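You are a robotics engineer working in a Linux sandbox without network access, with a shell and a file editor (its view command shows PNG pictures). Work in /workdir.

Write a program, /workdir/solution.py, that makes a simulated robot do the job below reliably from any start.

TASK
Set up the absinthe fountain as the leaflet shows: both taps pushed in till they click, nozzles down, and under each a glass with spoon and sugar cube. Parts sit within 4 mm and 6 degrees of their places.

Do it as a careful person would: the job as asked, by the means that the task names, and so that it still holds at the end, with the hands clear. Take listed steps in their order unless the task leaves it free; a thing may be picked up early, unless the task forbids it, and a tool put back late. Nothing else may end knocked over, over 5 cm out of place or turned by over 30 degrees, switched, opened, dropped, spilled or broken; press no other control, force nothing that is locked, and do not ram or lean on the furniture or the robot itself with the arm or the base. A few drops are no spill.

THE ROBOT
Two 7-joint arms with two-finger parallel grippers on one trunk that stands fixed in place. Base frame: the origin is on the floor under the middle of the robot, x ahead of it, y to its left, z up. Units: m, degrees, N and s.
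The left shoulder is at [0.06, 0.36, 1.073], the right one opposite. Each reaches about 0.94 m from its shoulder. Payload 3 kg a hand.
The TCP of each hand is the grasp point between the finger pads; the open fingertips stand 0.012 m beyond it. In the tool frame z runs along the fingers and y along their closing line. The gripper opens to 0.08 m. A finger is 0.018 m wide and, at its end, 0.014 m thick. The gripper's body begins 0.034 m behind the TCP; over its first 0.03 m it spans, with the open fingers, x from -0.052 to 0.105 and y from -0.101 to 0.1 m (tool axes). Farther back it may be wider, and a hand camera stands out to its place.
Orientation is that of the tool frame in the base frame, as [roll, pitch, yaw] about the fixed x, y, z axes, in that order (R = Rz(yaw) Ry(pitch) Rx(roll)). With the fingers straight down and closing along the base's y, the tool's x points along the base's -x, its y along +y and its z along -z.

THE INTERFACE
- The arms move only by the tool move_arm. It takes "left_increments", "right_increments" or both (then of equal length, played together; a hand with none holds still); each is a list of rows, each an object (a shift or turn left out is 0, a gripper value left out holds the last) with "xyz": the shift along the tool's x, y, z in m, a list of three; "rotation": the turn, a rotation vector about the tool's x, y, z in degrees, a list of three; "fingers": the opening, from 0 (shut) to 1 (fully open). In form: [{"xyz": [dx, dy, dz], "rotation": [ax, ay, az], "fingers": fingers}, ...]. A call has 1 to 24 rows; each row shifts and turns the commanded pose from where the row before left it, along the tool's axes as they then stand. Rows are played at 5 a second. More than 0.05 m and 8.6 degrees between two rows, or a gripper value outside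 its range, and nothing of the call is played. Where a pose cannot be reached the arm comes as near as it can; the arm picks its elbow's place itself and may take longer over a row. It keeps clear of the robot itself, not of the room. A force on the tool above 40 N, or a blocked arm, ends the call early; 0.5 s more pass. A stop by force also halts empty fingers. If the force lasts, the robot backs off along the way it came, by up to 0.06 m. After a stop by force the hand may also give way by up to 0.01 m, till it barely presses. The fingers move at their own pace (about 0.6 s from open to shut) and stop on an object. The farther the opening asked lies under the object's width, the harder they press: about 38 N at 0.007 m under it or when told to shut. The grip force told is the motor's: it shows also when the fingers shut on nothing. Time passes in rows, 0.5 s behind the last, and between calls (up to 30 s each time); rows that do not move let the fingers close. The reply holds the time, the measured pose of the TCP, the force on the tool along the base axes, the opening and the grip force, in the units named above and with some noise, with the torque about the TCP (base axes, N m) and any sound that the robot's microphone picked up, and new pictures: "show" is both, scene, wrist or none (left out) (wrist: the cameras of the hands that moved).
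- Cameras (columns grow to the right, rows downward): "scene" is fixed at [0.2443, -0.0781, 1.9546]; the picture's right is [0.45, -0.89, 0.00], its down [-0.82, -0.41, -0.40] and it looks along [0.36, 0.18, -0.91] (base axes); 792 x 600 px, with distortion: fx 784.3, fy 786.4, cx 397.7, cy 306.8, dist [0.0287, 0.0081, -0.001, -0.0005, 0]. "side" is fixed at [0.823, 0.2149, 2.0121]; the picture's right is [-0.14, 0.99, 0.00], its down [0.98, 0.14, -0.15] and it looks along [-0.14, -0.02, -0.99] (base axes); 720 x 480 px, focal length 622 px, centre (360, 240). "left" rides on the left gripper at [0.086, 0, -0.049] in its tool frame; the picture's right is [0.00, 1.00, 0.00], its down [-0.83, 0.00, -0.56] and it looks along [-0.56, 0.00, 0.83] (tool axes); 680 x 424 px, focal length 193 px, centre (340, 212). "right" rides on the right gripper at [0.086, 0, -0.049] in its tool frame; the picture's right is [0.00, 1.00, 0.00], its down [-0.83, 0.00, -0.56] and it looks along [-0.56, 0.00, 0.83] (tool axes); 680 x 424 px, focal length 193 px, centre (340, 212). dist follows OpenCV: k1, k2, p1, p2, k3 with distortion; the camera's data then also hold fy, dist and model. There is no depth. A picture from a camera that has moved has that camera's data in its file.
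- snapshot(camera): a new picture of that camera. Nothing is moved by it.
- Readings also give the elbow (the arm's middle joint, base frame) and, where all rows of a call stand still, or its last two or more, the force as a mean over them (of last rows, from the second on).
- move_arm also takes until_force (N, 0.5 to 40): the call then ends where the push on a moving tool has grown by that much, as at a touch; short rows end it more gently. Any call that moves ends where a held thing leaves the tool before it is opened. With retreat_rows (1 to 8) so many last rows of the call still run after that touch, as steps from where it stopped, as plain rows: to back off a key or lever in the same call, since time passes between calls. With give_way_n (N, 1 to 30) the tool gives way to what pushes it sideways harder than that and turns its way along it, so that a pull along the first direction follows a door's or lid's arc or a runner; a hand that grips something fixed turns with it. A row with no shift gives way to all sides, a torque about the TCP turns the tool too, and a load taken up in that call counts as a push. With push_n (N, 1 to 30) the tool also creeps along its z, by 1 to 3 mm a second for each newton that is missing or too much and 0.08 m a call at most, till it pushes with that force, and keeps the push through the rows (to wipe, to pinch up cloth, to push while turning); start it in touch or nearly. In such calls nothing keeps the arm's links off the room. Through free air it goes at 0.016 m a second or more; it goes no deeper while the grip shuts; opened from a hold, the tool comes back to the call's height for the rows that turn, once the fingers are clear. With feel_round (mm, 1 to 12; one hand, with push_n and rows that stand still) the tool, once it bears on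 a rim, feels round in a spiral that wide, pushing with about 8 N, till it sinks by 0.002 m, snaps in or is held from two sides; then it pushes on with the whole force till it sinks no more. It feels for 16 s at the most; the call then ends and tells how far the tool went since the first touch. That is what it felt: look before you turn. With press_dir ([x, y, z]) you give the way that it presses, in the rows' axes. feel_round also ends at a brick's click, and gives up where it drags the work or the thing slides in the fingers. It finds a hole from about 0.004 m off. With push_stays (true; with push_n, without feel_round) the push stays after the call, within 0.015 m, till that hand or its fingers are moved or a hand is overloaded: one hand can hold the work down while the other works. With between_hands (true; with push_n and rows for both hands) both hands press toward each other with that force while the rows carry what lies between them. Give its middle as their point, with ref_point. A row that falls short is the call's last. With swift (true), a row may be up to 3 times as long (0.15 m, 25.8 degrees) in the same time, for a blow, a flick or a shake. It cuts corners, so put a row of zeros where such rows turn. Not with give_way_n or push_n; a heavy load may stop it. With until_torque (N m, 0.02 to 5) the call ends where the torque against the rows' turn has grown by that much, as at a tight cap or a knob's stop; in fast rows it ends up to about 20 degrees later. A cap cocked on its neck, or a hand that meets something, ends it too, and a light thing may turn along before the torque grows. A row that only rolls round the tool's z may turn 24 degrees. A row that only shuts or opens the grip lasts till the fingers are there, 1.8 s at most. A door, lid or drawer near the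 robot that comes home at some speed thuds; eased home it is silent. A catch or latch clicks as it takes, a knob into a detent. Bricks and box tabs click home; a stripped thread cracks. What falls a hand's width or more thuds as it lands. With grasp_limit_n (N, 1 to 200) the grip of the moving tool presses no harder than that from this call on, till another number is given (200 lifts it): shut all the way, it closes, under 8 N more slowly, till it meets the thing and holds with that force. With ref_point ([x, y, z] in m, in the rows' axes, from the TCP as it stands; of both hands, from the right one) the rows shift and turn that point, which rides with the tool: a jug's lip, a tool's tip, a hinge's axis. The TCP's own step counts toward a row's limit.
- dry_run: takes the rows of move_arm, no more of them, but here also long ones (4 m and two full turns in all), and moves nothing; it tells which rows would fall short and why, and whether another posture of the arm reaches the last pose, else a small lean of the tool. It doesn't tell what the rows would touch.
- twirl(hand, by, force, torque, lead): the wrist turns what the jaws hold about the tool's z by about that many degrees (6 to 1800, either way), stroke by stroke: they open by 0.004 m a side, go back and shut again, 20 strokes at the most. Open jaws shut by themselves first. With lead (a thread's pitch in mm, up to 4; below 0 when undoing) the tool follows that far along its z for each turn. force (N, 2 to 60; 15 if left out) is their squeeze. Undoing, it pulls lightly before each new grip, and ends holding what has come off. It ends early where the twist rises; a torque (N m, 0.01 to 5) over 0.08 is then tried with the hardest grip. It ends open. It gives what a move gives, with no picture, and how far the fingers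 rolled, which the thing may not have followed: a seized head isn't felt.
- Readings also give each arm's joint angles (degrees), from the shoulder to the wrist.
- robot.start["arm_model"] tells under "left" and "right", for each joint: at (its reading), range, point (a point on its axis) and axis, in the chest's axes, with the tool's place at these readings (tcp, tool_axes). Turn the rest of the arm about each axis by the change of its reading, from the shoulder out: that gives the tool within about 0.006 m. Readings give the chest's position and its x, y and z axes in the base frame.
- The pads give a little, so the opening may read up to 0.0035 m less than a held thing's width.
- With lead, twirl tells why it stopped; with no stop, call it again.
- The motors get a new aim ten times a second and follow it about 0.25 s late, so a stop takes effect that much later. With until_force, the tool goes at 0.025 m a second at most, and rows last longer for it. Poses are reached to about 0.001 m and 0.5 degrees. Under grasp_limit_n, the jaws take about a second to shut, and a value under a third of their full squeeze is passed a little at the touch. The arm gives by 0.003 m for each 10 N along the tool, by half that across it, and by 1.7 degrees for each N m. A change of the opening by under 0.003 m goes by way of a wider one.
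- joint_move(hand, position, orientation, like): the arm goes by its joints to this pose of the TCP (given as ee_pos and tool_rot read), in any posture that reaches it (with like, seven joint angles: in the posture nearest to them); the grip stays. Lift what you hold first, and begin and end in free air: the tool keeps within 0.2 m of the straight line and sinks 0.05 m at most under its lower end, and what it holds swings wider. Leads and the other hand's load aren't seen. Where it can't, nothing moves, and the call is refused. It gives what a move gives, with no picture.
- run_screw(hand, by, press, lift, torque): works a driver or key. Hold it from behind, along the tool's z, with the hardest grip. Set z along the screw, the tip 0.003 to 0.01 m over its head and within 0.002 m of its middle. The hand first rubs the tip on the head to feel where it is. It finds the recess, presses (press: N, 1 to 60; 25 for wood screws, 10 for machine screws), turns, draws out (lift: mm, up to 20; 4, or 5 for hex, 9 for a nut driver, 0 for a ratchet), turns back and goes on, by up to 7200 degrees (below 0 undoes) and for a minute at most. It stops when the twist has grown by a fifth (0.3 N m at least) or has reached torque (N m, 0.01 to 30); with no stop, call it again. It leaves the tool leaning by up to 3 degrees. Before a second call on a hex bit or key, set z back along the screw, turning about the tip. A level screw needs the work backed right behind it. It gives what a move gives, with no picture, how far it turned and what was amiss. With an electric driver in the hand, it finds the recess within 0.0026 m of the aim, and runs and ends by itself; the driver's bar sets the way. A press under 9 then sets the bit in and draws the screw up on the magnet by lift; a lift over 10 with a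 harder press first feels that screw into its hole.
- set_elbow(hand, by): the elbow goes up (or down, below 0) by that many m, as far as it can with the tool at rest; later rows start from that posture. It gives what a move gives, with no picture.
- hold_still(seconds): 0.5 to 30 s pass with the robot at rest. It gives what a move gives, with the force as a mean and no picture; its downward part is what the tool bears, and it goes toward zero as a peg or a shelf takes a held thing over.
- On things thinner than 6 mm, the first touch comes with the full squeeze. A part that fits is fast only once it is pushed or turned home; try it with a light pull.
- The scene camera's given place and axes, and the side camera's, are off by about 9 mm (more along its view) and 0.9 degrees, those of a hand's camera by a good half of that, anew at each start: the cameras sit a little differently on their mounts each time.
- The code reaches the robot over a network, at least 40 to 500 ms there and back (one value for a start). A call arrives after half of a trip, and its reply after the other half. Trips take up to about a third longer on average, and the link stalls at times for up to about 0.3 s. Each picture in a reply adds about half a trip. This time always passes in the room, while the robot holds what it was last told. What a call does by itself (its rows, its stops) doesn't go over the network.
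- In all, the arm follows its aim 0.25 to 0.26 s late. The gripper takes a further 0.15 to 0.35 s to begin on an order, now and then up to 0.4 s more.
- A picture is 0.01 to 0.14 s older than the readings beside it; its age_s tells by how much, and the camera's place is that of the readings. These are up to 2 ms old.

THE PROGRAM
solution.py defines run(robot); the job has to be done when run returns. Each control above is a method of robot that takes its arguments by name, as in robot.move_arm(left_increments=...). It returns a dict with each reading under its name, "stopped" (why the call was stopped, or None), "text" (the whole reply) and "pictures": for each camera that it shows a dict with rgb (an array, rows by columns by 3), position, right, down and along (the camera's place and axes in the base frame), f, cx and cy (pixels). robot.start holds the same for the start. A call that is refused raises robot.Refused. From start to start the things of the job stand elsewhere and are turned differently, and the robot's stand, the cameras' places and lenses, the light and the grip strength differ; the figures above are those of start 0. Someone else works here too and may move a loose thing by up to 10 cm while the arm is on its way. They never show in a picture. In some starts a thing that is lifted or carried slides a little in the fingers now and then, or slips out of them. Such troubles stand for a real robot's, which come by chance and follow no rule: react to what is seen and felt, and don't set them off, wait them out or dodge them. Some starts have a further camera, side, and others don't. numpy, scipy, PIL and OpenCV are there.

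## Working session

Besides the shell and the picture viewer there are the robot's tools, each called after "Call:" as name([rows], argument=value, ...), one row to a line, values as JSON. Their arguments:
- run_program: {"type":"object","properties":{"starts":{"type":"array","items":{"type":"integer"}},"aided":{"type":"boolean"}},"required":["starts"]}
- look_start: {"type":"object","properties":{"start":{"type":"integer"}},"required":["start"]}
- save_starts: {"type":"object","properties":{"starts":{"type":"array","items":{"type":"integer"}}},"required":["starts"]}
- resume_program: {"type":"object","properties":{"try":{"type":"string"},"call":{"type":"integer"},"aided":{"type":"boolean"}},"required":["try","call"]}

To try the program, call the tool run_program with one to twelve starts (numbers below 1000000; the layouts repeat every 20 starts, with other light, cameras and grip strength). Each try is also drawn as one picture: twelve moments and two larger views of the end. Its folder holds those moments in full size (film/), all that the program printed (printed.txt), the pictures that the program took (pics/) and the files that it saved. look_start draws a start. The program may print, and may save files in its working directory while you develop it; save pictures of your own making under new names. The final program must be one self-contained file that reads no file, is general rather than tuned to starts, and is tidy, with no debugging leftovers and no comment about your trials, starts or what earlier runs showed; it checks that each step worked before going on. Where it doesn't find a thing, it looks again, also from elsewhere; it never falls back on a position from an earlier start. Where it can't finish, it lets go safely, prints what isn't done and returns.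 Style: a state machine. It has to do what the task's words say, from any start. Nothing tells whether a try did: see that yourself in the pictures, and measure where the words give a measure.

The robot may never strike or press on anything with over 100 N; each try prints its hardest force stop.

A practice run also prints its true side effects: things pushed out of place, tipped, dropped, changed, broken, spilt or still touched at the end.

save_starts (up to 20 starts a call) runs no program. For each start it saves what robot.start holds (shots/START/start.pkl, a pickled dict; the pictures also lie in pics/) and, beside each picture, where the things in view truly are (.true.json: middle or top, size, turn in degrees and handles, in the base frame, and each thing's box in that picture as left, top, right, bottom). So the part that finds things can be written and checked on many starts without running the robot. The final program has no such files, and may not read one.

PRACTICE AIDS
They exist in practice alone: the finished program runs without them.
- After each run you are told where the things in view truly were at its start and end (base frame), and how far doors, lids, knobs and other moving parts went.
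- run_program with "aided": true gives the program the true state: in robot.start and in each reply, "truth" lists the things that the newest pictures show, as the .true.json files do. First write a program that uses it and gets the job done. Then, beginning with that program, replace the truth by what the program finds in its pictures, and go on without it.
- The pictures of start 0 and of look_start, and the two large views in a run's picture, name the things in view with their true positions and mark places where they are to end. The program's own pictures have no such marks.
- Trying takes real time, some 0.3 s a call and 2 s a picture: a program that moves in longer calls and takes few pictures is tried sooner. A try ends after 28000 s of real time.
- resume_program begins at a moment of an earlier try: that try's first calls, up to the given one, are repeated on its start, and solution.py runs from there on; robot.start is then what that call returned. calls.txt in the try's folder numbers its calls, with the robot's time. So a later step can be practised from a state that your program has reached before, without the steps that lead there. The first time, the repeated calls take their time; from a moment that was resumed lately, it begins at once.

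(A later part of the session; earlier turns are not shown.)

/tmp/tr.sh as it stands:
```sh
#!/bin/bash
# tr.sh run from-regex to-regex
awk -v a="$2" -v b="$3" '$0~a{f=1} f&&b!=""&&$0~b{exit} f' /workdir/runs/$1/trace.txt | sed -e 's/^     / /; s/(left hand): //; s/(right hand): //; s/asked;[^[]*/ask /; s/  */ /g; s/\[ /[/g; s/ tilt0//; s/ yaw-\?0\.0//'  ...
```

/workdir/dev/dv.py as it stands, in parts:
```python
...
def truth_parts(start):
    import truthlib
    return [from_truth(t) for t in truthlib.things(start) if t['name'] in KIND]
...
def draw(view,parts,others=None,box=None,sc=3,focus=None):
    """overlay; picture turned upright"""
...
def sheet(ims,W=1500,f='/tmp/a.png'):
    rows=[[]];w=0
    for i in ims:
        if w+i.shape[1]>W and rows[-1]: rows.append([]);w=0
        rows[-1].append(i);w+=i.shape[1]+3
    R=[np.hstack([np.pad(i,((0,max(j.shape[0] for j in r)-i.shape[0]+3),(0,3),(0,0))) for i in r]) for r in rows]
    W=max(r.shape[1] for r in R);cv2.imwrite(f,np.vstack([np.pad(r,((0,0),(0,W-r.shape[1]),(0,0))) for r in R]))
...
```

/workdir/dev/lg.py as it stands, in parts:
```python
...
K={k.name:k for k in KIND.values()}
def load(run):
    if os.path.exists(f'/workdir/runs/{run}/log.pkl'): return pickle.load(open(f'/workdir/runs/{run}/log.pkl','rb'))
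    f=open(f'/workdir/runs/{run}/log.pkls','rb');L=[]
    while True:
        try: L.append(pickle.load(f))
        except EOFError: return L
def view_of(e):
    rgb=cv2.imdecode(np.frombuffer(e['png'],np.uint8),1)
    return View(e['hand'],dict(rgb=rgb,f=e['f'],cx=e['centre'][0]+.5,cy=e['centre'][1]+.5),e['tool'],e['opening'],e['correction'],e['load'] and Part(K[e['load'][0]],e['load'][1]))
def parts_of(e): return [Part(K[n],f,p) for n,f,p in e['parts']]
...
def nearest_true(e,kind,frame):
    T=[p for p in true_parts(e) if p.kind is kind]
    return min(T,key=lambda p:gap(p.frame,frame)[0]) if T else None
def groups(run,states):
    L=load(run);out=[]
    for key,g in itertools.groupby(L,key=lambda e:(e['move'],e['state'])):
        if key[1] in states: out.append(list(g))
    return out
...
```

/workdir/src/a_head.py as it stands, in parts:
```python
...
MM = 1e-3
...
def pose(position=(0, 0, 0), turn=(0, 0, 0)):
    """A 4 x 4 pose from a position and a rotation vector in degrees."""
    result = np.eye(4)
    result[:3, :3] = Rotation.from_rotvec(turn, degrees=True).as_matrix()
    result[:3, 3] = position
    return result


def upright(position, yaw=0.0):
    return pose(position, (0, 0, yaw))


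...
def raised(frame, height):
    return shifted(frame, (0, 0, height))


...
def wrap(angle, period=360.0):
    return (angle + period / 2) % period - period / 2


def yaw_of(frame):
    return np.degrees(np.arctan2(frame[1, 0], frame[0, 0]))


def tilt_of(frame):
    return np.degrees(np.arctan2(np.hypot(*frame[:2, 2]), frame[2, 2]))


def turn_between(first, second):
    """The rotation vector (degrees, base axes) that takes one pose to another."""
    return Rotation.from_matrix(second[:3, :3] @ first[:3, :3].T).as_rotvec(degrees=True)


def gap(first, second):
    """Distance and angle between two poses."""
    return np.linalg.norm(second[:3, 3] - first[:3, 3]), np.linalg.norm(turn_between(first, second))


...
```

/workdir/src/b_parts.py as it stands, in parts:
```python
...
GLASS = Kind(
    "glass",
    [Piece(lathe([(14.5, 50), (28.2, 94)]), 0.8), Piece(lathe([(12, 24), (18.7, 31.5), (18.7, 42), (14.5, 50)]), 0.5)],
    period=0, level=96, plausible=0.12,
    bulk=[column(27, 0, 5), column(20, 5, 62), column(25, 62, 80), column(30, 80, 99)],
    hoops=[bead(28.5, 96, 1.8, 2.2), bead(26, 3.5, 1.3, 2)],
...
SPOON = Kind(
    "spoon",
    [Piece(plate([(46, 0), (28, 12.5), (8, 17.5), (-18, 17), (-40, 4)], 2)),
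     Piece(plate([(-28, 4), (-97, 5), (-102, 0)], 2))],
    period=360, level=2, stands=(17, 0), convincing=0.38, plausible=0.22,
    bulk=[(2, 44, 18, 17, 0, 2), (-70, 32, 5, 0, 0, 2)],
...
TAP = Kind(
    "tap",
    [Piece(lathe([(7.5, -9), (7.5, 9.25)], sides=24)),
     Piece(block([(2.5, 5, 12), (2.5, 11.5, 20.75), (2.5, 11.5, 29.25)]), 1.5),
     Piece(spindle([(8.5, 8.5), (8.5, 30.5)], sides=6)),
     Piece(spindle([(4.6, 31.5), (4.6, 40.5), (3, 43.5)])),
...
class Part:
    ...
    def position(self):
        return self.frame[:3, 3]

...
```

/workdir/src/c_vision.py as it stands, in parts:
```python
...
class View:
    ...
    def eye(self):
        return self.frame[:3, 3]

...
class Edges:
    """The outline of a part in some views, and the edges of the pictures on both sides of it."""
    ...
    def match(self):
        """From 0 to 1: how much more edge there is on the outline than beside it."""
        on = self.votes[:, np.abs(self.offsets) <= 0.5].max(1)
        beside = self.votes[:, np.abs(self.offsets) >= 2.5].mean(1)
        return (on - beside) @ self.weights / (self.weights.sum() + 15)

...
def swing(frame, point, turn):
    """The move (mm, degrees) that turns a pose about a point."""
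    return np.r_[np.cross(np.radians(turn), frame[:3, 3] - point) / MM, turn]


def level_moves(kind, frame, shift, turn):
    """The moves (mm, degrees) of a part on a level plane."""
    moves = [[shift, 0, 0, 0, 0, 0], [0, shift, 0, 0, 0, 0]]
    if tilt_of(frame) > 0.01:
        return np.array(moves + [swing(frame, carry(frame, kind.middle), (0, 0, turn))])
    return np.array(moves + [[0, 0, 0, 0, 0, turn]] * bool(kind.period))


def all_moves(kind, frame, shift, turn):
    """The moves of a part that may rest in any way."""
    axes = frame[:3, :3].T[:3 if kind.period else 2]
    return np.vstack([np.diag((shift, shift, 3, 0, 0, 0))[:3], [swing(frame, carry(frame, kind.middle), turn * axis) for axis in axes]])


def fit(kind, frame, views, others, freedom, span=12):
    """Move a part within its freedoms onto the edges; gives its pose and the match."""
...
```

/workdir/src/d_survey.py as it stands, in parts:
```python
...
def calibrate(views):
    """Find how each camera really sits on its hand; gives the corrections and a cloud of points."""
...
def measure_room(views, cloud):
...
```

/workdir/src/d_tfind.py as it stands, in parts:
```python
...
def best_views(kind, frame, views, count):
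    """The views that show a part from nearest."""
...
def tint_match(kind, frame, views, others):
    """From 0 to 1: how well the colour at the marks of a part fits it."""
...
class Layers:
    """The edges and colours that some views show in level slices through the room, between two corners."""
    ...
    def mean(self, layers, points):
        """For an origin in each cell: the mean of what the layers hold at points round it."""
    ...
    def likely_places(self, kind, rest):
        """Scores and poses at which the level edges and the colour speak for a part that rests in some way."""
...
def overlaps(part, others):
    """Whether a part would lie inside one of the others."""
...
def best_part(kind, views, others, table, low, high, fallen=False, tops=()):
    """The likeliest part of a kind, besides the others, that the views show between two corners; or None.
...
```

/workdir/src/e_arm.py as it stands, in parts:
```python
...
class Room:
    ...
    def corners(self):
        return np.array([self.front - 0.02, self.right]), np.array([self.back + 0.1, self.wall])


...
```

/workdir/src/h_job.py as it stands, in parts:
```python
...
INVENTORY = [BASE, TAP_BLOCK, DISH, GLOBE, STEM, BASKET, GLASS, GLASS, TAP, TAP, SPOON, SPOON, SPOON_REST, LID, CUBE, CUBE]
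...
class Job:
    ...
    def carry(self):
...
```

View /workdir/runs/028_start71/film.png

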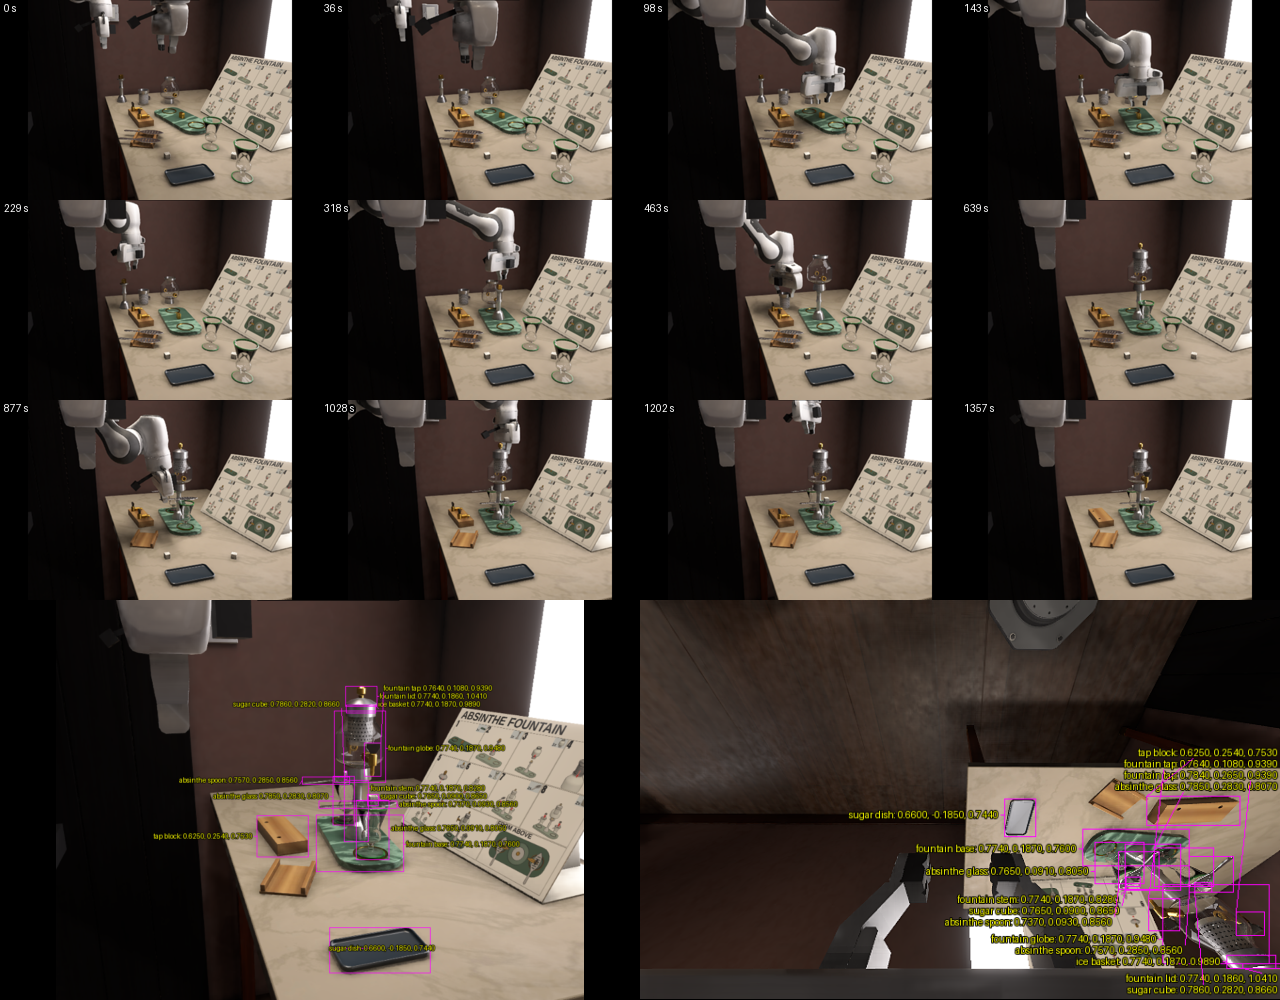

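```bash
cd /workdir; export OMP_NUM_THREADS=1 OPENBLAS_NUM_THREADS=1; cat > dev/tilt1.py <<'E'
exec(open('/workdir/dev/lg.py').read())
def tilting(frame,shift,turn,pivot=.0):
    p=carry(frame,np.array([0,0,pivot]))
    return np.array([[shift,0,0,0,0,0],[0,shift,0,0,0,0]]+[swing(frame,p,turn*a)+0 for a in np.eye(3)[:2]])
for run in sys.argv[1:]:
  for g in groups(run,('check','look','inspect')):
    e=g[0]
    if e['state']=='inspect': frs=[f for n,f,p in e['parts'] if n=='glass']
    elif e['part'][0]!='glass': continue
    else: frs=[e['part'][1]]
    for fr in frs:
      if fr[2,3]<.75: continue
      others=[Part(K[n],f) for n,f,p in e['parts'] if gap(f,fr)[0]>1e-6]
      V=[view_of(x) for x in g]
      out=[]
      for n in sorted({2,len(V)}):
        f0,m0=fit(GLASS,fr,V[:n],others,level_moves(GLASS,fr,4,6))
        f,m=fit(GLASS,fr,V[:n],others,tilting(fr,4,5,.05))
        f2,m2=fit(GLASS,fr,V[:n],others,all_moves(GLASS,fr,4,5))
        out.append(f"n{n} {(f0[:2,3]-fr[:2,3])*1e3} m{m0:.2f} | {(f[:2,3]-fr[:2,3])*1e3} t{tilt_of(f):.1f} m{m:.2f} | {(f2[:3,3]-fr[:3,3])*1e3} t{tilt_of(f2):.1f} m{m2:.2f}")
      print(run[-2:],e['move'],e['state'][:3],*out)
E
sed -i 's/^exec(open(.\/workdir\/dev\/lg.py.).read())$/&\nnp.set_printoptions(precision=1)/' dev/tilt1.py
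python dev/tilt1.py 028_start71 028_start75 028_start73 028_start78 028_start79 028_start72 028_start77
```

```text
71 9 che n2 [ 0.4 -0.1] m0.37 | [ 0.2 -0.1] t0.2 m0.37 | [ 0.1 -0.3  0.4] t0.1 m0.38
71 10 che n2 [ 4.6 -4.6] m0.22 | [ 6.  -1.3] t3.7 m0.29 | [ 5.8 -0.5  1.6] t4.1 m0.34 n5 [ 4.6 -0.8] m0.21 | [ 6.1 -1.2] t3.7 m0.29 | [ 5.7 -0.5  1.6] t3.9 m0.32
71 11 loo n2 [-3.  -0.6] m0.17 | [ 1.  -0.6] t3.7 m0.24 | [0.8 0.9 1.6] t3.4 m0.28
71 11 che n2 [ 0.  -1.7] m0.18 | [4.1 0.5] t3.0 m0.29 | [4.7 1.7 1.5] t3.3 m0.33
71 18 ins n2 [-3.8  0.7] m0.20 | [-3.  4.] t2.6 m0.21 | [-6.   4.1  1.9] t3.1 m0.22 n4 [-1.2  0.4] m0.18 | [-3.7  3.8] t2.5 m0.18 | [-0.1  1.9 -0.4] t1.5 m0.19
71 18 ins n2 [-1.9 -0.9] m0.20 | [-3.4  0.8] t4.4 m0.23 | [-3.1  0.1 -0.9] t3.9 m0.24 n4 [-0.4 -0.2] m0.23 | [-0.   0.3] t0.6 m0.23 | [-3.3  0.6  1.4] t1.8 m0.23
75 6 che n2 [0.5 0.1] m0.41 | [0.7 0.2] t0.2 m0.40 | [ 0.7 -0.1 -0.3] t0.2 m0.41
75 7 che n2 [-0.4 -0.9] m0.35 | [ 0.2 -0.8] t0.5 m0.36 | [ 0.4 -0.7 -0.1] t0.4 m0.35
75 15 ins n2 [-0.3 -0.7] m0.29 | [-0.4 -2.6] t1.2 m0.29 | [ 0.1 -0.5 -1.5] t0.2 m0.28 n4 [-0.3 -0.6] m0.21 | [-0.8 -2.9] t1.5 m0.22 | [-0.3 -0.6 -0. ] t0.1 m0.21
75 15 ins n2 [-0.3 -1.2] m0.20 | [-5.4  4.9] t5.5 m0.21 | [-1.6  2.  -4.4] t7.2 m0.23 n4 [ 0.2 -0.5] m0.26 | [ 0.4 -0.9] t0.4 m0.26 | [ 0.3 -0.8  0.5] t0.4 m0.26
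73 6 che n2 [ 0.7 -0. ] m0.34 | [ 0.9 -0. ] t0.3 m0.34 | [ 0.9 -0.1 -0.1] t0.4 m0.34
73 7 che n2 [ 0.9 -1.3] m0.37 | [ 1.4 -0.9] t0.7 m0.39 | [ 1.2 -0.9 -0.4] t0.3 m0.40
73 13 ins n2 [ 3.9 -1.7] m0.26 | [-1.8  2.9] t4.6 m0.26 | [ 1.1 -3.8  0.4] t2.2 m0.25 n7 [ 3.7 -1.6] m0.25 | [-1.8 -0. ] t4.6 m0.24 | [-0.1 -1.1 -0.4] t1.6 m0.22
73 13 ins n2 [0.7 0. ] m0.21 | [-5.5  1. ] t5.2 m0.21 | [-5.6  1.1  0.2] t5.3 m0.21 n7 [0.5 0. ] m0.27 | [ 0.6 -0.7] t0.5 m0.27 | [ 0.3 -0.  -0.7] t0.4 m0.27
78 6 che n2 [-0.8  0. ] m0.37 | [-0.7  0.1] t0.2 m0.37 | [-0.6  0.1 -0.1] t0.2 m0.37
78 7 che n2 [-0.   0.6] m0.37 | [0.2 0.5] t0.1 m0.37 | [ 0.2  0.5 -0. ] t0.1 m0.37
78 14 ins n2 [-0.4 -2. ] m0.20 | [-0.2  1.7] t2.2 m0.20 | [-1.   3.3  1.1] t4.6 m0.23 n4 [-0.4  0.1] m0.25 | [-0.4  1.7] t1.2 m0.24 | [-0.5  1.9  0.9] t1.2 m0.25
78 14 ins n2 [0.3 0.2] m0.29 | [0.5 0.6] t0.5 m0.28 | [0.4 0.6 0.9] t0.6 m0.28 n4 [0.4 0.3] m0.24 | [0.7 0.1] t0.5 m0.24 | [0.5 0.1 1. ] t0.6 m0.24
79 6 che n2 [-0.7  0.3] m0.39 | [-0.7  0.4] t0.2 m0.39 | [-0.6  0.5 -0.2] t0.1 m0.39
79 8 che n2 [1.4 0.5] m0.36 | [1.7 0.3] t0.5 m0.36 | [ 1.9 -0.1 -0.4] t0.3 m0.36
79 14 ins n2 [-0.1 -0.4] m0.22 | [-0.6  0.5] t2.6 m0.25 | [-0.5  1.3  0.4] t2.8 m0.25 n4 [1.7 1.6] m0.25 | [1.  1.5] t0.6 m0.26 | [1.7 2.2 1.3] t0.6 m0.26
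79 14 ins n2 [ 0.2 -0.6] m0.25 | [0.3 2.1] t2.0 m0.27 | [ 0.9  0.4 -2.1] t0.8 m0.25 n4 [ 0.1 -0.7] m0.25 | [0.4 0.6] t0.9 m0.26 | [ 0.6  0.6 -0.9] t0.8 m0.26
72 7 che n2 [0.5 0.6] m0.30 | [0.9 0.3] t0.4 m0.29 | [ 0.9  0.2 -0.2] t0.4 m0.30
72 8 che n2 [-0.9  0.4] m0.35 | [-0.   0.6] t1.1 m0.40 | [-3.5 -2.  -0.1] t0.2 m0.34
72 14 ins n2 [1.8 0.8] m0.19 | [-0.8  1.8] t3.0 m0.22 | [ 0.2 -0.2 -3.8] t3.7 m0.24 n4 [1.5 1.9] m0.21 | [-1.2  2.6] t2.0 m0.21 | [-1.5  2.9  0.6] t2.0 m0.21
72 14 ins n2 [ 0.3 -0.7] m0.24 | [0.4 0.9] t1.0 m0.23 | [-2.4  2.5 -0.9] t2.9 m0.23 n4 [ 0.1 -0.7] m0.21 | [-3.5 -1.7] t2.4 m0.21 | [-3.9 -1.9  0.8] t2.3 m0.21
77 6 che n2 [ 0.8 -0.5] m0.35 | [ 0.9 -0.2] t0.3 m0.36 | [ 1.  -0.  -0.2] t0.2 m0.36
77 8 che n2 [-0.   0.6] m0.37 | [0.4 0.3] t0.4 m0.37 | [ 0.5 -0.1 -0.5] t0.4 m0.38
77 14 ins n2 [-1.6  1.5] m0.27 | [-1.2  2.4] t1.5 m0.28 | [-3.5  4.2  2.1] t3.4 m0.30 n4 [0.1 0.5] m0.28 | [0.6 1. ] t0.7 m0.27 | [0.7 0.9 0.3] t0.8 m0.27
77 14 ins n2 [ 0.4 -0.9] m0.30 | [-2.2  3. ] t3.0 m0.25 | [ 2.1 -1.3 -0.3] t1.5 m0.29 n4 [ 0.5 -0.8] m0.25 | [-2.5 -1.6] t2.5 m0.25 | [-3.9 -0.7  0.7] t3.1 m0.25
```

```bash
cd /workdir; ls runs/028_start77 runs/028_start77/film | head -40; ls runs/028_start77/pics | tail -3; /tmp/tr.sh 028_start77 'left spoon' ''; echo; /tmp/tr.sh 028_start79 'left spoon' '' | grep -v held
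```

```text
runs/028_start77:
calls.txt
film
film.png
log.pkls
pics
printed.txt
room.pkl
solution.py
trace.txt

runs/028_start77/film:
00_0s.png
01_25s.png
02_90s.png
03_118s.png
04_151s.png
05_241s.png
06_299s.png
07_416s.png
08_522s.png
09_646s.png
10_890s.png
11_952s.png
583_left.png
589_right.json
589_right.png
9 left spoon@0.64,-0.18>0.80,0.17:L10(3>-3)4.0 call 295 t540 cpu5
 measure spoon 2 m0.64 d [0.3 -0.1 0. ] -0.0 
 held spoon w9.2 
 held spoon w9.2 
 held spoon w9.2 
 measure glass 2 m0.29 d [0.9 -1. 0. ] 0.0 
 stop 332 row 19 ask [] [-0.2 -0.4 0.9]
 lower -0.5
 measure spoon 2 m0.55 d [-0.4 -1.4 0. ] -0.3 
10 right spoon@0.64,-0.12>0.79,-0.02:L10(3>-3)3.0 call 338 t613 cpu1
 measure spoon 2 m0.64 d [0.1 -0. 0. ] 0.1 
 held spoon w9.2 
 held spoon w9.2 
 held spoon w9.2 
 measure glass 2 m0.26 d [-2.8 -0.6 0. ] 0.0 
 stop 366 row 16 ask [] [-0.2 -0.1 0.2]
 lower -0.1
 measure spoon 2 m0.59 d [0.6 -0.4 0. ] -0.0 
11 right cube@0.74,-0.32>0.79,-0.02:R48(-109>-93)4.3 call 372 t664 cpu5
 measure cube 2 m0.60 d [-0.3 -0.1 0. ] -0.6 
 held cube w15.5 
 held cube w15.5 
 held cube w15.5 
 measure spoon 2 m0.58 d [-0.5 0.3 0. ] -0.1 
 stop 397 row 16 ask [] [0. 0.5 -0.1]
 lower -0.3
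 measure cube 2 m0.18 d [-0.6 0.3 0. ] -2.3 
12 left cube@0.65,-0.05>0.80,0.17:L24(-28>-93)7.3 call 403 t722 cpu3
 measure cube 2 m0.44 d [-0.4 0.5 0. ] 1.7 
 held cube w15.3 
 held cube w15.3 
 held cube w15.3 
 measure spoon 2 m0.43 d [-0. 1.4 0. ] -0.0 
 stop 436 row 14 ask [] [-0.6 0.1 -0.4]
 lower -0.2
 measure cube 2 m0.51 d [0.3 -2.9 0. ] 0.7 
13 left tap@0.60,0.13>0.80,0.17:L24(9>-92)2.9 call 442 t784 cpu7
 measure tap 2 m0.45 d [-0.7 0.1 0. ] 0.4 
 held tap w15.7 
 held tap w15.7 
 held tap w15.7 
 held tap w15.7 
 measure globe 3 m0.38 d [0.5 1.4 0. ] 0.1 
 push_home 473
 stop 478 row 23 ask ['heard: snap'] [0.5 3.1 1. ]
 press True [4.6 0.3 2.1]
 measure tap 2 m0.46 d [0.1 -0.5 0. ] 0.0 
14 right tap@0.62,0.03>0.80,-0.02:R30(9>88)3.0 call 484 t853 cpu1
 measure tap 2 m0.43 d [-0.6 -0.1 0. ] 0.8 
 held tap w15.5 
 held tap w15.5 
 held tap w15.5 
 held tap w15.5 
 measure globe 3 m0.29 d [0.4 -2.6 0. ] -0.8 
 push_home 512
 stop 517 row 24 ask ['heard: snap'] [-0.4 -1.5 1.4]
 press True [4.1 -0.4 1.4]
 measure tap 2 m0.42 d [-0.5 1.2 0. ] 0.0 
 inspect 523
 measure glass 4 m0.25 d [0.5 -0.8 0. ] 0.0 
 measure glass 4 m0.28 d [0.1 0.5 0. ] 0.0 
 measure spoon 4 m0.45 d [0. 0. 0.] -0.1 
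 measure spoon 4 m0.48 d [0.7 0. 0. ] -0.3 
 measure cube 4 m0.36 d [-0.4 -1.1 0. ] -4.6 
 measure cube 4 m0.31 d [0.8 -0.4 0. ] 1.7 
 measure tap 4 m0.36 d [-0.3 -0.4 0. ] 0.0 
 measure tap 4 m0.38 d [-0.7 0.7 0. ] 0.0 
 finish 540
cpu 168.917355419 calls 542 wall 1501.3440754413605 MB 412 t 951.6

9 left spoon@0.70,-0.11>0.76,0.21:L10(-6>2)3.9 call 324 t544 cpu5
 measure spoon 2 m0.61 d [-0.4 -0.4 0. ] -0.1 
 measure glass 2 m0.29 d [0.6 -1.1 0. ] 0.0 
 stop 361 row 17 ask [] [-0.2 0.4 0.4]
 lower -0.8
 measure spoon 2 m0.51 d [0.8 -0.9 0. ] -0.2 
10 right spoon@0.69,-0.17>0.77,0.02:L10(-6>2)3.1 call 367 t613 cpu1
 measure spoon 2 m0.61 d [-0.2 -0.3 0. ] -0.1 
 measure glass 2 m0.26 d [-3. -1.4 0. ] 0.0 
 lower -3.4
 measure spoon 2 m0.53 d [0.3 -2.3 0. ] -0.1 
11 right cube@0.79,-0.21>0.77,0.01:R24(45>92)3.3 call 402 t663 cpu10
 measure cube 2 m0.43 d [0.6 -0.4 0. ] -1.1 
 measure spoon 2 m0.44 d [0.5 1. 0. ] 0.2 
 stop 427 row 15 ask [] [0.8 0.2 0.9]
 lower -0.6
 measure cube 2 m0.51 d [0.6 -0.2 0. ] 0.4 
12 left cube@0.58,-0.02>0.76,0.21:L24(2>-88)5.4 call 433 t722 cpu7
 measure cube 2 m0.39 d [-1.2 -0.2 0. ] -0.6 
 measure spoon 2 m0.43 d [-0.3 1.7 0. ] -0.2 
 stop 468 row 15 ask [] [-0.4 -0.4 1.1]
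 lower -0.3
 measure cube 2 m0.54 d [-1.2 -0.2 0. ] 0.7 
13 right tap@0.60,0.08>0.77,0.02:R24(24>92)2.8 call 474 t790 cpu7
 measure tap 2 m0.39 d [0.1 0.4 0. ] -0.0 
 measure globe 3 m0.31 d [0.7 -0.6 0. ] 0.1 
 push_home 508
 stop 513 row 22 ask ['heard: snap'] [0.3 -2.1 1.1]
 press True [4.3 -1. 1.8]
 measure tap 2 m0.45 d [0.9 0.8 0. ] -0.0 
14 left tap@0.56,0.17>0.76,0.21:L18(24>-88)3.1 call 519 t861 cpu3
 measure tap 2 m0.46 d [-0. -0.2 0. ] 1.5 
 measure globe 3 m0.34 d [-0.6 2.4 0. ] 0.6 
 push_home 548
 553 ['heard: snap'] [1. 4.1 3.5]
 press True [4.9 0.7 2.1]
 measure tap 2 m0.46 d [0.2 -0.8 0. ] -0.0 
 inspect 559
 measure glass 4 m0.25 d [0.1 -0.7 0. ] 0.0 
 measure glass 4 m0.25 d [1.7 1.6 0. ] 0.0 
 measure spoon 4 m0.48 d [0.2 0.3 0. ] -0.1 
 measure spoon 4 m0.48 d [0.7 0.6 0. ] -0.1 
 measure cube 4 m0.35 d [0.2 -0.9 0. ] -0.8 
 measure cube 4 m0.29 d [-0.9 -0.3 0. ] -0.5 
 measure tap 4 m0.36 d [0. -1.6 0. ] 0.0 
 measure tap 4 m0.41 d [-1.9 -0.2 0. ] 0.0 
 finish 574
cpu 136.262962416 calls 576 wall 1525.3728997707367 MB 402 t 953.5
```

```bash
cd /workdir; ls -d runs/02* | tr '\n' ' '; export OMP_NUM_THREADS=1 OPENBLAS_NUM_THREADS=1; cat > dev/rel1.py <<'E'
exec(open('/workdir/dev/lg.py').read())
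np.set_printoptions(precision=1)
R={'abs':[],'rel':[],'spoon':[],'placed':[],'splaced':[]}
for run in sorted(glob.glob('/workdir/runs/02[2-6]_*')):
  run=os.path.basename(run)
  try: G=groups(run,('check',))
  except Exception as x: continue
  for g in G:
    e=g[0]
    if not e['truth'] or not e['step'] or e['part'][0] not in('cube','spoon'): continue
    kind=K[e['part'][0]];fr=e['part'][1];t=nearest_true(e,kind,fr)
    if t is None or gap(t.frame,fr)[0]>.008: continue
    V=[view_of(x) for x in g[:2]];P=parts_of(e)
    me=min([p for p in P if p.kind is kind],key=lambda p:gap(p.frame,fr)[0])
    f,m=fit(kind,fr,V,[p for p in P if p is not me],level_moves(kind,fr,4,6))
    ea=(f[:2,3]-t.position[:2])*1e3;pl=(t.position-fr[:3,3])*1e3
    if kind is SPOON: R['spoon'].append(ea);R['splaced'].append(pl[:2]);print(run[-6:],e['step'],'placed',pl,'abs',ea,'m%.2f'%m);continue
    me.frame=f;sp=min([p for p in P if p.kind is SPOON],key=lambda p:gap(p.frame,fr)[0])
    fs,ms=fit(SPOON,sp.frame,V,[p for p in P if p is not sp],level_moves(SPOON,sp.frame,3,3))
    er=ea-(fs[:2,3]-sp.position[:2])*1e3
    R['abs'].append(ea);R['rel'].append(er);R['placed'].append(pl[:2])
    print(run[-6:],e['step'],'placed',pl,'abs',ea,'rel',er,'m%.2f %.2f'%(m,ms))
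for k,v in R.items(): d=np.linalg.norm(v,axis=1);print(k,len(d),'rms %.2f max %.2f'%(np.sqrt((d**2).mean()),d.max()))
E
python dev/rel1.py
```

```text
runs/020_start0 runs/020_start4 runs/021_start0 runs/022_start0 runs/022_start3 runs/022_start4 runs/022_start6 runs/022_start7 runs/022_start9 runs/023_start0 runs/023_start3 runs/024_start41 runs/024_start42 runs/024_start45 runs/024_start48 runs/024_start50 runs/024_start51 runs/024_start52 runs/024_start55 runs/025_start0 runs/025_start3 runs/025_start4 runs/025_start6 runs/025_start7 runs/025_start9 runs/026_start1 runs/026_start10 runs/026_start12 runs/026_start13 runs/026_start14 runs/026_start16 runs/026_start5 runs/026_start8 runs/027_start11 runs/027_start15 runs/027_start17 runs/027_start18 runs/027_start19 runs/027_start20 runs/028_start70 runs/028_start71 runs/028_start72 runs/028_start73 runs/028_start75 runs/028_start77 runs/028_start78 runs/028_start79 start0 left spoon placed [ 0.2  0.2 -0.1] abs [ 1.  -0.2] m0.51
start0 right spoon placed [-0.5 -0.3 -0.1] abs [0.2 0.3] m0.52
start0 right cube placed [-0.4 -0.5 -0.1] abs [-0.2  0.2] rel [-0.9  0.5] m0.32 0.60
start3 left spoon placed [-1.4 -0.5 -0.2] abs [ 1.1 -0.6] m0.52
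start3 right spoon placed [-1.1  0.4 -0.2] abs [ 0.2 -0.9] m0.55
start3 left cube placed [ 0.3 -0.2 -0.2] abs [-0.2  0.6] rel [0.3 0.9] m0.37 0.62
start3 right cube placed [-0.2 -0.4 -0.2] abs [ 0.3 -0.4] rel [-0.1 -0.4] m0.34 0.62
start3 right cube placed [-0.1 -2.  -0.2] abs [-0.2  0.5] rel [0.5 1.6] m0.52 0.44
start3 right cube placed [-0.8 -0.5 -0.2] abs [-0.3  0. ] rel [0.2 1.1] m0.50 0.43
start4 left spoon placed [-1.   0.4  0.4] abs [ 0.7 -0.8] m0.52
start4 right spoon placed [-1.1  0.1  0.4] abs [ 0.4 -0.7] m0.49
start4 right cube placed [0.8 0.5 0.4] abs [ 0.1 -0.3] rel [-0.2 -0.5] m0.45 0.43
start4 left cube placed [0.8 0.5 0.4] abs [-0.4  0.2] rel [-0.9 -0.9] m0.46 0.37
start6 right spoon placed [ 0.2 -0.3 -0.3] abs [-0.2 -0.3] m0.57
start6 left spoon placed [-1.   1.  -0.3] abs [ 0.6 -0.8] m0.51
start6 right cube placed [-0.9  1.2 -0.3] abs [ 0.3 -0.5] rel [ 1.2 -0.9] m0.47 0.39
start6 left cube placed [-0.4 -0.5 -0.3] abs [-0.1  0.2] rel [-0.3  0.6] m0.47 0.45
start7 left spoon placed [-4.8  0.2  0. ] abs [ 0.4 -0.6] m0.53
start7 right spoon placed [-5.4 -0.4  0. ] abs [ 0.4 -0. ] m0.51
start7 left spoon placed [0.8 0.9 0. ] abs [ 0.1 -0.2] m0.49
start7 right spoon placed [-1.1 -0.6  0. ] abs [0.1 0. ] m0.43
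start7 right cube placed [-0.6  0.6  0. ] abs [ 0.9 -1.2] rel [ 0.4 -1. ] m0.31 0.36
start7 left cube placed [ 1.2 -0.3  0. ] abs [ 3.1 -0.1] rel [ 3.1 -0.1] m0.23 0.64
start7 left cube placed [ 0.4 -0.4  0. ] abs [-0.5  0.7] rel [-0.6  0.6] m0.52 0.42
start9 left spoon placed [-1.7  0.1 -0.4] abs [ 0.9 -0.3] m0.47
start9 right spoon placed [-1.5  0.8 -0.4] abs [ 1.5 -0.2] m0.47
start9 right cube placed [ 1.  -1.6 -0.4] abs [0.2 0.6] rel [0.8 1.3] m0.45 0.43
start9 left cube placed [-0.   0.9 -0.4] abs [ 3.1 -0.2] rel [ 2.9 -0.1] m0.25 0.56
start9 left cube placed [-1.   0.4 -0.4] abs [0.6 0. ] rel [1.  0.7] m0.43 0.34
tart41 left spoon placed [-1.   0.2 -0.2] abs [ 0.  -0.2] m0.37
tart41 right spoon placed [-0.4 -1.1 -0.2] abs [0.3 0.3] m0.46
tart41 right cube placed [ 0.8 -0.3 -0.2] abs [ 0.1 -0.5] rel [ 1.5 -0.3] m0.48 0.41
tart41 left cube placed [ 0.4  0.5 -0.2] abs [-0.1  0.1] rel [-1.2 -0.3] m0.46 0.41
tart45 left spoon placed [-0.7  0.  -0.6] abs [ 0.3 -0.5] m0.40
tart45 right spoon placed [-0.3 -1.  -0.6] abs [ 0.6 -0.2] m0.59
tart45 right cube placed [-0.9  0.7 -0.6] abs [ 0.9 -0.1] rel [ 1.4 -0.5] m0.44 0.42
tart45 left cube placed [-0.3 -0.7 -0.6] abs [ 4.  -5.1] rel [ 4.  -6.7] m0.16 0.53
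tart48 left spoon placed [-0.2 -0.3 -0. ] abs [-0.9 -0.9] m0.42
tart48 right spoon placed [-1.  -0.7 -0. ] abs [ 0.3 -0.2] m0.43
tart48 right cube placed [ 0.4 -0.6 -0. ] abs [3.4 0.8] rel [3.1 0.2] m0.15 0.51
tart48 left cube placed [ 0.2 -0.2 -0. ] abs [-0.5  0.5] rel [-0.6  0.2] m0.38 0.39
tart50 left spoon placed [ 0.3 -0.9 -0.4] abs [-0.3 -0.5] m0.54
tart50 right spoon placed [-0.7 -0.9 -0.4] abs [-0.9 -0.1] m0.53
tart50 right cube placed [ 1.7  0.1 -0.4] abs [-1.7  0.7] rel [-2.1  1.2] m0.25 0.57
tart50 left cube placed [-0.8 -1.2 -0.4] abs [-0.1  1.2] rel [-0.4 -0.2] m0.55 0.37
tart51 left spoon placed [-0.3 -0.1  0. ] abs [0.8 0.2] m0.43
tart52 left spoon placed [1.5 0.4 0.6] abs [ 0.2 -0.8] m0.47
tart52 right spoon placed [0.3 0.2 0.6] abs [ 0.8 -1. ] m0.49
tart52 right cube placed [-0.4 -0.3  0.6] abs [0.4 0.6] rel [ 0.6 -0.9] m0.43 0.35
tart52 left cube placed [-0.1 -5.   0.6] abs [-0.5 -0.4] rel [-0.8  0.8] m0.47 0.40
tart52 left cube placed [-1.1  1.   0.6] abs [ 0.4 -0.8] rel [0.2 0.7] m0.49 0.37
tart55 left spoon placed [ 0.2 -0.1 -0. ] abs [ 0.4 -0.6] m0.50
tart55 right spoon placed [-0.3 -0.3 -0. ] abs [ 0.8 -0.2] m0.53
tart55 right cube placed [ 0.5  0.4 -0. ] abs [ 0.1 -0.1] rel [ 0.3 -1. ] m0.45 0.39
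tart55 left cube placed [ 0.3 -1.2 -0. ] abs [0.3 0.5] rel [ 1.5 -0.2] m0.51 0.38
start1 left spoon placed [-1.   1.1 -0.8] abs [ 0.6 -0.5] m0.50
start1 right spoon placed [-0.6 -0.3 -0.8] abs [ 0.  -0.6] m0.55
start1 right cube placed [ 0.5 -0.1 -0.8] abs [-0.5 -0.5] rel [ 0.7 -0.4] m0.45 0.42
start1 left cube placed [ 0.8  0.1 -0.8] abs [-0.6  0.3] rel [-0.9 -0.1] m0.45 0.45
tart12 left spoon placed [-1.1  0.2 -0.2] abs [ 0.2 -0.5] m0.52
tart12 right spoon placed [-0.2  1.2 -0.2] abs [ 0.1 -0.4] m0.57
tart12 left cube placed [ 0.7  0.7 -0.2] abs [0.1 1. ] rel [-0.6 -0.3] m0.47 0.39
tart12 right cube placed [-1.1 -0.3 -0.2] abs [2.8 0.3] rel [2.5 0.1] m0.15 0.57
tart13 left spoon placed [-0.7 -0.1 -0.1] abs [ 0.7 -0.5] m0.57
tart13 right spoon placed [-0.8 -1.1 -0.1] abs [ 0.6 -0.3] m0.58
tart13 right cube placed [-0.6 -0.4 -0.1] abs [ 0.7 -0.8] rel [ 0.9 -1.3] m0.48 0.39
tart13 left cube placed [ 0.2 -0.2 -0.1] abs [ 0.6 -0.1] rel [ 0.2 -0.6] m0.36 0.62
tart14 right spoon placed [-2.  -0.  -0.5] abs [ 0.  -0.3] m0.59
tart16 left spoon placed [0.2 0.9 0.2] abs [ 0.4 -1.2] m0.50
tart16 right spoon placed [ 0.5 -0.2  0.2] abs [-0.3 -0. ] m0.53
tart16 right cube placed [ 0.4 -1.1  0.2] abs [-0.2  0.2] rel [-0.1  0.2] m0.47 0.44
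tart16 left cube placed [-0.8 -0.3  0.2] abs [ 0.8 -1.7] rel [-0.4 -1.7] m0.16 0.55
start5 left spoon placed [-0.1  0.2 -0.4] abs [ 0.5 -0.3] m0.50
start5 right spoon placed [ 0.2 -0.1 -0.4] abs [ 1.7 -0.4] m0.59
start5 right cube placed [ 0.3  0.5 -0.4] abs [ 0.  -0.1] rel [ 1.6 -0.7] m0.44 0.46
start5 left cube placed [-0.4 -0.6 -0.4] abs [ 0.9 -0.6] rel [1.1 0.8] m0.49 0.35
start8 left spoon placed [-0.2  0.1 -0.6] abs [-1.  -0.6] m0.44
start8 right spoon placed [-0.7  0.1 -0.6] abs [ 0.4 -0.1] m0.51
start8 right cube placed [ 0.3  1.1 -0.6] abs [ 0.6 -0.9] rel [ 0.5 -0.2] m0.45 0.39
start8 left cube placed [-0.7  0.8 -0.6] abs [0.1 1. ] rel [-0.   0.4] m0.47 0.41
abs 40 rms 1.63 max 6.50
rel 40 rms 1.89 max 7.79
spoon 40 rms 0.83 max 1.77
placed 40 rms 1.28 max 4.97
splaced 40 rms 1.53 max 5.42
```

```bash
cd /workdir; sed -n '112,120p' runs/028_start70/calls.txt | cut -c1-400; export OMP_NUM_THREADS=1 OPENBLAS_NUM_THREADS=1; cat > dev/find3.py <<'E'
exec(open('/workdir/dev/lg.py').read())
np.set_printoptions(precision=1)
run=sys.argv[1];st=int(run.split('start')[1]);L=load(run);n=int(sys.argv[2])
V=[view_of(e) for e in L[:14*n]][-20:];C,cloud=calibrate(V)
room=measure_room(V,cloud);T=truth_parts(st%20);P=[];out=[]
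print({k:np.round(v,3) for k,v in vars(room).items() if k!='leaflet'})
for k in INVENTORY:
    p=best_part(k,V,P,room.table,*room.corners())
    tt=[q for q in T if q.kind is k]
    if not p:
        q=tt[0];fr=raised(q.frame,room.table-.74);near=best_views(k,fr,V,5);f,m=fit(k,fr,near,P,level_moves(k,fr,4,4))
        out.append(k.name+' NONE!!! at truth m%.2f tint%.2f overlaps %s'%(m,tint_match(k,f,near,P),overlaps(Part(k,f),P)))
        pl=sorted(Layers(V,*room.corners(),2*MM,2*k.reach).likely_places(k,pose((0,0,room.table))),key=lambda a:-a[0])
        pl=[(s,f) for s,f in pl if not overlaps(Part(k,f),P)]
        out.append(str([(round(float(s),2),int(gap(f,fr)[0]*1e3)) for s,f in pl[:12]]));continue
    near=best_views(k,p.frame,V,5);sc=Edges(k,p.frame,near,P,5).match()+.1*tint_match(k,p.frame,near,P)
    P.append(p)
    if not tt: out.append(k.name[-4:]+'%.0f(?)'%(sc*100));continue
    q=min(tt,key=lambda q:np.linalg.norm(q.position-p.position));d=(p.position-q.position)*1e3;a=wrap(yaw_of(p.frame)-yaw_of(q.frame),k.period) if k.period else 0
    out.append(k.name[-4:]+'%.0f'%(sc*100)+('(%.1f,%.1f,%.1f;%.0f)!!!'%(*d,a) if np.abs(d).max()>2 or abs(a)>5 else ''))
print(st,n,' '.join(out),flush=True)
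E
(python dev/find3.py 028_start70 1 > /tmp/f1.txt; python dev/find3.py 028_start70 3 >> /tmp/f1.txt) & python dev/find3.py 028_start70 2; wait; cat /tmp/f1.txt
```

```text
112 269.1 s move_arm
113 269.9 s move_arm
114 271.1 s move_arm
115 271.9 s move_arm
116 273.0 s move_arm
117 274.6 s hold_still
118 275.4 s move_arm
119 276.2 s move_arm
120 277.3 s move_arm
{'table': np.float64(0.741), 'front': np.float64(0.511), 'back': np.float64(0.918), 'right': np.float64(-0.279), 'wall': np.float64(0.729)}
70 2 base46 lock49 dish30 globe NONE!!! at truth m0.36 tint0.26 overlaps False [(0.39, 1), (0.17, 322), (0.15, 382), (0.15, 55), (0.15, 89), (0.15, 99), (0.14, 283), (0.14, 115), (0.14, 113), (0.13, 113), (0.13, 373), (0.13, 113)] stem32(-0.6,-2.0,0.5;-8)!!! sket39 lass36 lass35 tap41 tap37 poon65 poon64 rest28(-17.6,-0.6,0.5;-89)!!! lid49 cube55 cube50
{'table': np.float64(0.739), 'front': np.float64(0.511), 'back': np.float64(0.917), 'right': np.float64(-0.279), 'wall': np.float64(0.73)}
70 1 base46 lock51 dish36 lobe40 stem37(0.3,-0.4,-0.8;11)!!! sket41 lass35 lass35 tap41 tap41 poon57 poon56 spoon rest NONE!!! at truth m0.26 tint0.70 overlaps False [(0.37, 24), (0.37, 23), (0.32, 119), (0.3, 58), (0.26, 66), (0.25, 31), (0.25, 93), (0.24, 29), (0.22, 140), (0.21, 382), (0.2, 357), (0.2, 185)] lid50(0.4,2.4,-0.8;0)!!! cube52 cube49
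{'table': np.float64(0.74), 'front': np.float64(0.511), 'back': np.float64(0.917), 'right': np.float64(-0.279), 'wall': np.float64(0.727)}
70 3 base46 lock50 dish33 lobe40 stem43 sket44 lass35 lass34 tap39 tap38 poon65 poon63 rest26(-19.5,-1.1,-0.2;-90)!!! lid52 cube54(1.2,-0.4,3.8;2)!!! cube51
```

```bash
cd /workdir; export OMP_NUM_THREADS=1 OPENBLAS_NUM_THREADS=1; sed -n '103,128p' runs/028_start70/calls.txt | tr '\n' ';'; python - <<'E'
exec(open('/workdir/dev/lg.py').read())
L=load('028_start70')
for e in L:
    if 102<e['call']<160: print(e['call'],e['state'],e['tool'][:3,3]*1e3,Rotation.from_matrix(e['tool'][:3,:3]).as_euler('xyz',degrees=True),e['opening'],e['part'][1][:3,3]*1e3,yaw_of(e['part'][1]))
E
```

```text
103 255.9 s move_arm;104 257.9 s joint_move;105 260.0 s joint_move;106 260.8 s move_arm;107 262.5 s move_arm;108 263.3 s move_arm;109 264.7 s move_arm;110 265.8 s move_arm;111 266.8 s move_arm;112 269.1 s move_arm;113 269.9 s move_arm;114 271.1 s move_arm;115 271.9 s move_arm;116 273.0 s move_arm;117 274.6 s hold_still;118 275.4 s move_arm;119 276.2 s move_arm;120 277.3 s move_arm;121 278.1 s move_arm;122 278.9 s move_arm;123 279.7 s move_arm;124 282.4 s move_arm;125 283.6 s move_arm;126 285.4 s move_arm;127 287.4 s move_arm;128 289.3 s joint_move;106 look [790.7 218.8 833.9] [180.   -0.1  94.2] 0.0315 [790.7  218.81 739.78] -85.71988391954234
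108 look [790.  258.7 833.1] [180.   -0.1  94.2] 0.0315 [790.7  218.81 739.78] -85.71988391954234
115 grip [789.8 219.  773.9] [-179.9   -0.1   94.2] 0.014 [789.88 219.1  739.78] -85.843319975392
119 recover [789.9 219.3 786.7] [-179.8   -0.1   94.3] 0.014 [789.88 219.1  739.78] -85.843319975392
132 look [790.2 219.2 833.9] [179.9  -0.  -85.8] 0.0323 [789.88 219.1  739.78] -85.843319975392
134 look [789.5 179.2 833.9] [179.9   0.  -85.9] 0.0323 [789.88 219.1  739.78] -85.843319975392
143 grip [789.8 220.2 774.3] [179.9   0.1 -85.9] 0.0141 [790.13 219.92 739.78] -85.94132982033045
146 aim [790.  218.3 787.5] [-179.6    0.1  -95.6] 0.0141 [790.13 219.92 739.78] -85.94132982033045
154 check [789.6 218.4 829.7] [180.   0. -96.] 0.0239 [789.88 219.1  739.78] -96.00000000000001
156 check [789.6 180.1 829.3] [180.   0. -96.] 0.0239 [789.88 219.1  739.78] -96.00000000000001
```

```bash
cd /workdir; export OMP_NUM_THREADS=1 OPENBLAS_NUM_THREADS=1; cat > dev/roll1.py <<'E'
exec(open('/workdir/dev/lg.py').read())
np.set_printoptions(precision=1)
for run in sorted(glob.glob('/workdir/runs/02[2-8]_*')):
  run=os.path.basename(run)
  try: G=groups(run,('check','inspect'))
  except Exception as x: continue
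  out=[]
  for g in G:
    e=g[0]
    if e['state']=='inspect': frs=[f for n,f,p in e['parts'] if n=='tap']
    elif e['part'][0]=='tap' and e['step']: frs=[e['part'][1]]
    else: continue
    for fr in frs:
      V=[view_of(x) for x in g];P=parts_of(e)
      me=min([p for p in P if p.kind is TAP],key=lambda p:gap(p.frame,fr)[0]);fr=upright(fr[:3,3],yaw_of(fr))
      fd=level_moves(TAP,fr,4,6);fd[2]=np.r_[0,0,0,12*fr[:3,0]]
      s=e['state'][0]
      for n in sorted({2,len(V)} if s=='c' else {len(V)}):
        f,m=fit(TAP,fr,V[:n],[p for p in P if p is not me],fd)
        s+=' %.1f'%(turn_between(fr,f)@fr[:3,0])
      T=[t for t in e['truth'] if t['name']=='fountain tap' and 'size' in t]
      if T: s+='(%s)'%min(T,key=lambda t:np.linalg.norm(np.array(t['centre'])-fr[:3,3]))['tilt']
      out.append(s)
  if out: print(run,' | '.join(out))
E
python dev/roll1.py
```

```text
022_start3 c -0.4(90) | c -2.3(96)
022_start4 c 0.5(90) | c -0.6(90)
022_start6 c 0.0(90) | c 0.7(90)
022_start7 c 6.2(90)
024_start41 c -0.0(90) | c -0.1(90) | i 0.8(90) | i -0.6(90)
024_start45 c 0.1(90) | c 0.2(90) | i -1.0(90) | i 1.0(90)
024_start48 c 1.7(90) | c -0.2(90) | i 0.2(90) | i 1.4(90)
024_start50 c -0.5(90) | c 3.7(90) | i -1.7(90) | i 4.7(90)
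024_start52 c 1.0(90) | c 0.9(90) | i 0.6(90) | i 0.8(90)
024_start55 c -0.4(90) | c -0.4(90) | i -0.7(90) | i -0.2(90)
026_start12 c -0.4(90) | c 0.7(90) | i 0.1(90) | i 0.0(90)
026_start13 c -0.2(90) | c -0.5(90) | i 0.3(90) | i -1.6(90)
026_start16 c 0.4(90) | c 0.3(90) | i 1.3(90) | i -0.5(90)
026_start5 c -0.3(90)
026_start8 c 0.0(90) | c -0.3(90) | i -0.3(90) | i 0.8(90)
028_start71 c 4.5 4.4 | c 0.4 | i 4.1 | i 1.7
028_start72 c 0.8 | c 0.0 | i 2.5 | i -0.4
028_start73 c -0.4 | c 0.3 | i -0.9 | i 0.8
028_start75 c -0.1 | c -1.8 | i -1.5 | i 0.7
028_start77 c 0.4 | c -0.0 | i 0.2 | i -1.1
028_start78 c -0.3 | c -0.1 | i -1.8 | i 2.5
028_start79 c 0.2 | c 0.2 | i -0.1 | i 1.6
```

```bash
cd /workdir; export OMP_NUM_THREADS=1 OPENBLAS_NUM_THREADS=1; cat > dev/roll2.py <<'E'
exec(open('/workdir/dev/lg.py').read())
np.set_printoptions(precision=1)
L=[e for e in load('028_start71') if e['move']==17 and e['state'] in('check','true_up')]
ims=[]
for e in L:
    fr=e['part'][1];fr=upright(fr[:3,3],yaw_of(fr));P=parts_of(e);v=view_of(e)
    me=min([p for p in P if p.kind is TAP],key=lambda p:gap(p.frame,fr)[0])
    fd=level_moves(TAP,fr,2,6);fd[2]=np.r_[0,0,0,12*fr[:3,0]]
    f,m=fit(TAP,fr,[v],[p for p in P if p is not me],fd)
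    print(e['call'],e['state'],e['hand'],(v.eye-fr[:3,3])*1e3,'roll %.1f m%.2f'%(turn_between(fr,f)@fr[:3,0],m),(f[:3,3]-fr[:3,3])*1e3)
    ims.append(draw(v,[Part(TAP,fr)],P,sc=-330))
sheet(ims[:2]+ims[5:7]+ims[10:12],W=1000)
E
python dev/roll2.py
```

```text
667 check left [ 14.6 104.9  68.5] roll 4.3 m0.38 [-0.3  0.9  0. ]
669 check left [-13.2  76.8  68.3] roll 4.5 m0.42 [-0.7  1.2  0. ]
674 check left [-119.7    0.8  206.1] roll 6.7 m0.34 [-1.   0.3  0. ]
676 check left [-209.     1.1  184.4] roll 11.1 m0.36 [-1.9  0.3  0. ]
679 check left [-22.  -36.2 223.7] roll 4.1 m0.33 [-0.1  0.   0. ]
695 check left [ 15.1 104.6  69.1] roll 4.3 m0.39 [-0.2  1.2  0. ]
697 check left [-13.1  75.7  69.9] roll 4.5 m0.41 [-0.7  0.5  0. ]
702 check left [-118.9    1.4  206.2] roll 7.8 m0.34 [-0.8  0.3  0. ]
704 check left [-208.9    1.1  184.6] roll 10.9 m0.37 [-1.7  0.5  0. ]
707 check left [-21.5 -35.6 223.2] roll 4.7 m0.34 [-0.5  0.4  0. ]
723 check left [ 14.3 105.5  66.4] roll 4.2 m0.37 [-0.9  0.9  0. ]
725 check left [-14.2  78.2  67. ] roll 4.4 m0.40 [-1.4  1.   0. ]
```

View /tmp/a.png

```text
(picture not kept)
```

```bash
cd /workdir; export OMP_NUM_THREADS=1 OPENBLAS_NUM_THREADS=1; sed -i 's/draw(v,\[Part(TAP,fr)\],P,sc=-330)/draw(v,[Part(TAP,fr)],[p for p in P if p is not me],sc=-330)/' dev/roll2.py; python dev/roll2.py >/dev/null; sed -n '679,724p' runs/028_start71/calls.txt | tr '\n' ';' | sed 's/ s move_arm//g'
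```

```text
679 1169.7;680 1171.4 s joint_move;681 1173.2 s joint_move;682 1175.1 s joint_move;683 1177.0 s joint_move;684 1178.8 s joint_move;685 1181.5;686 1182.4;687 1183.2;688 1184.1;689 1185.0;690 1186.1;691 1187.4;692 1189.8;693 1191.0;694 1192.9;695 1193.8;696 1195.6;697 1196.5;698 1198.1;699 1200.2 s joint_move;700 1202.1 s joint_move;701 1204.0 s joint_move;702 1204.9;703 1206.9 s joint_move;704 1207.8;705 1210.0 s joint_move;706 1212.0 s joint_move;707 1212.8;708 1215.2 s joint_move;709 1217.8 s joint_move;710 1219.7 s joint_move;711 1221.6 s joint_move;712 1223.6 s joint_move;713 1226.2;714 1227.1;715 1228.0;716 1228.9;717 1229.8;718 1231.0;719 1232.3;720 1234.6;721 1235.7;722 1237.5;723 1238.4;724 1240.2;
```

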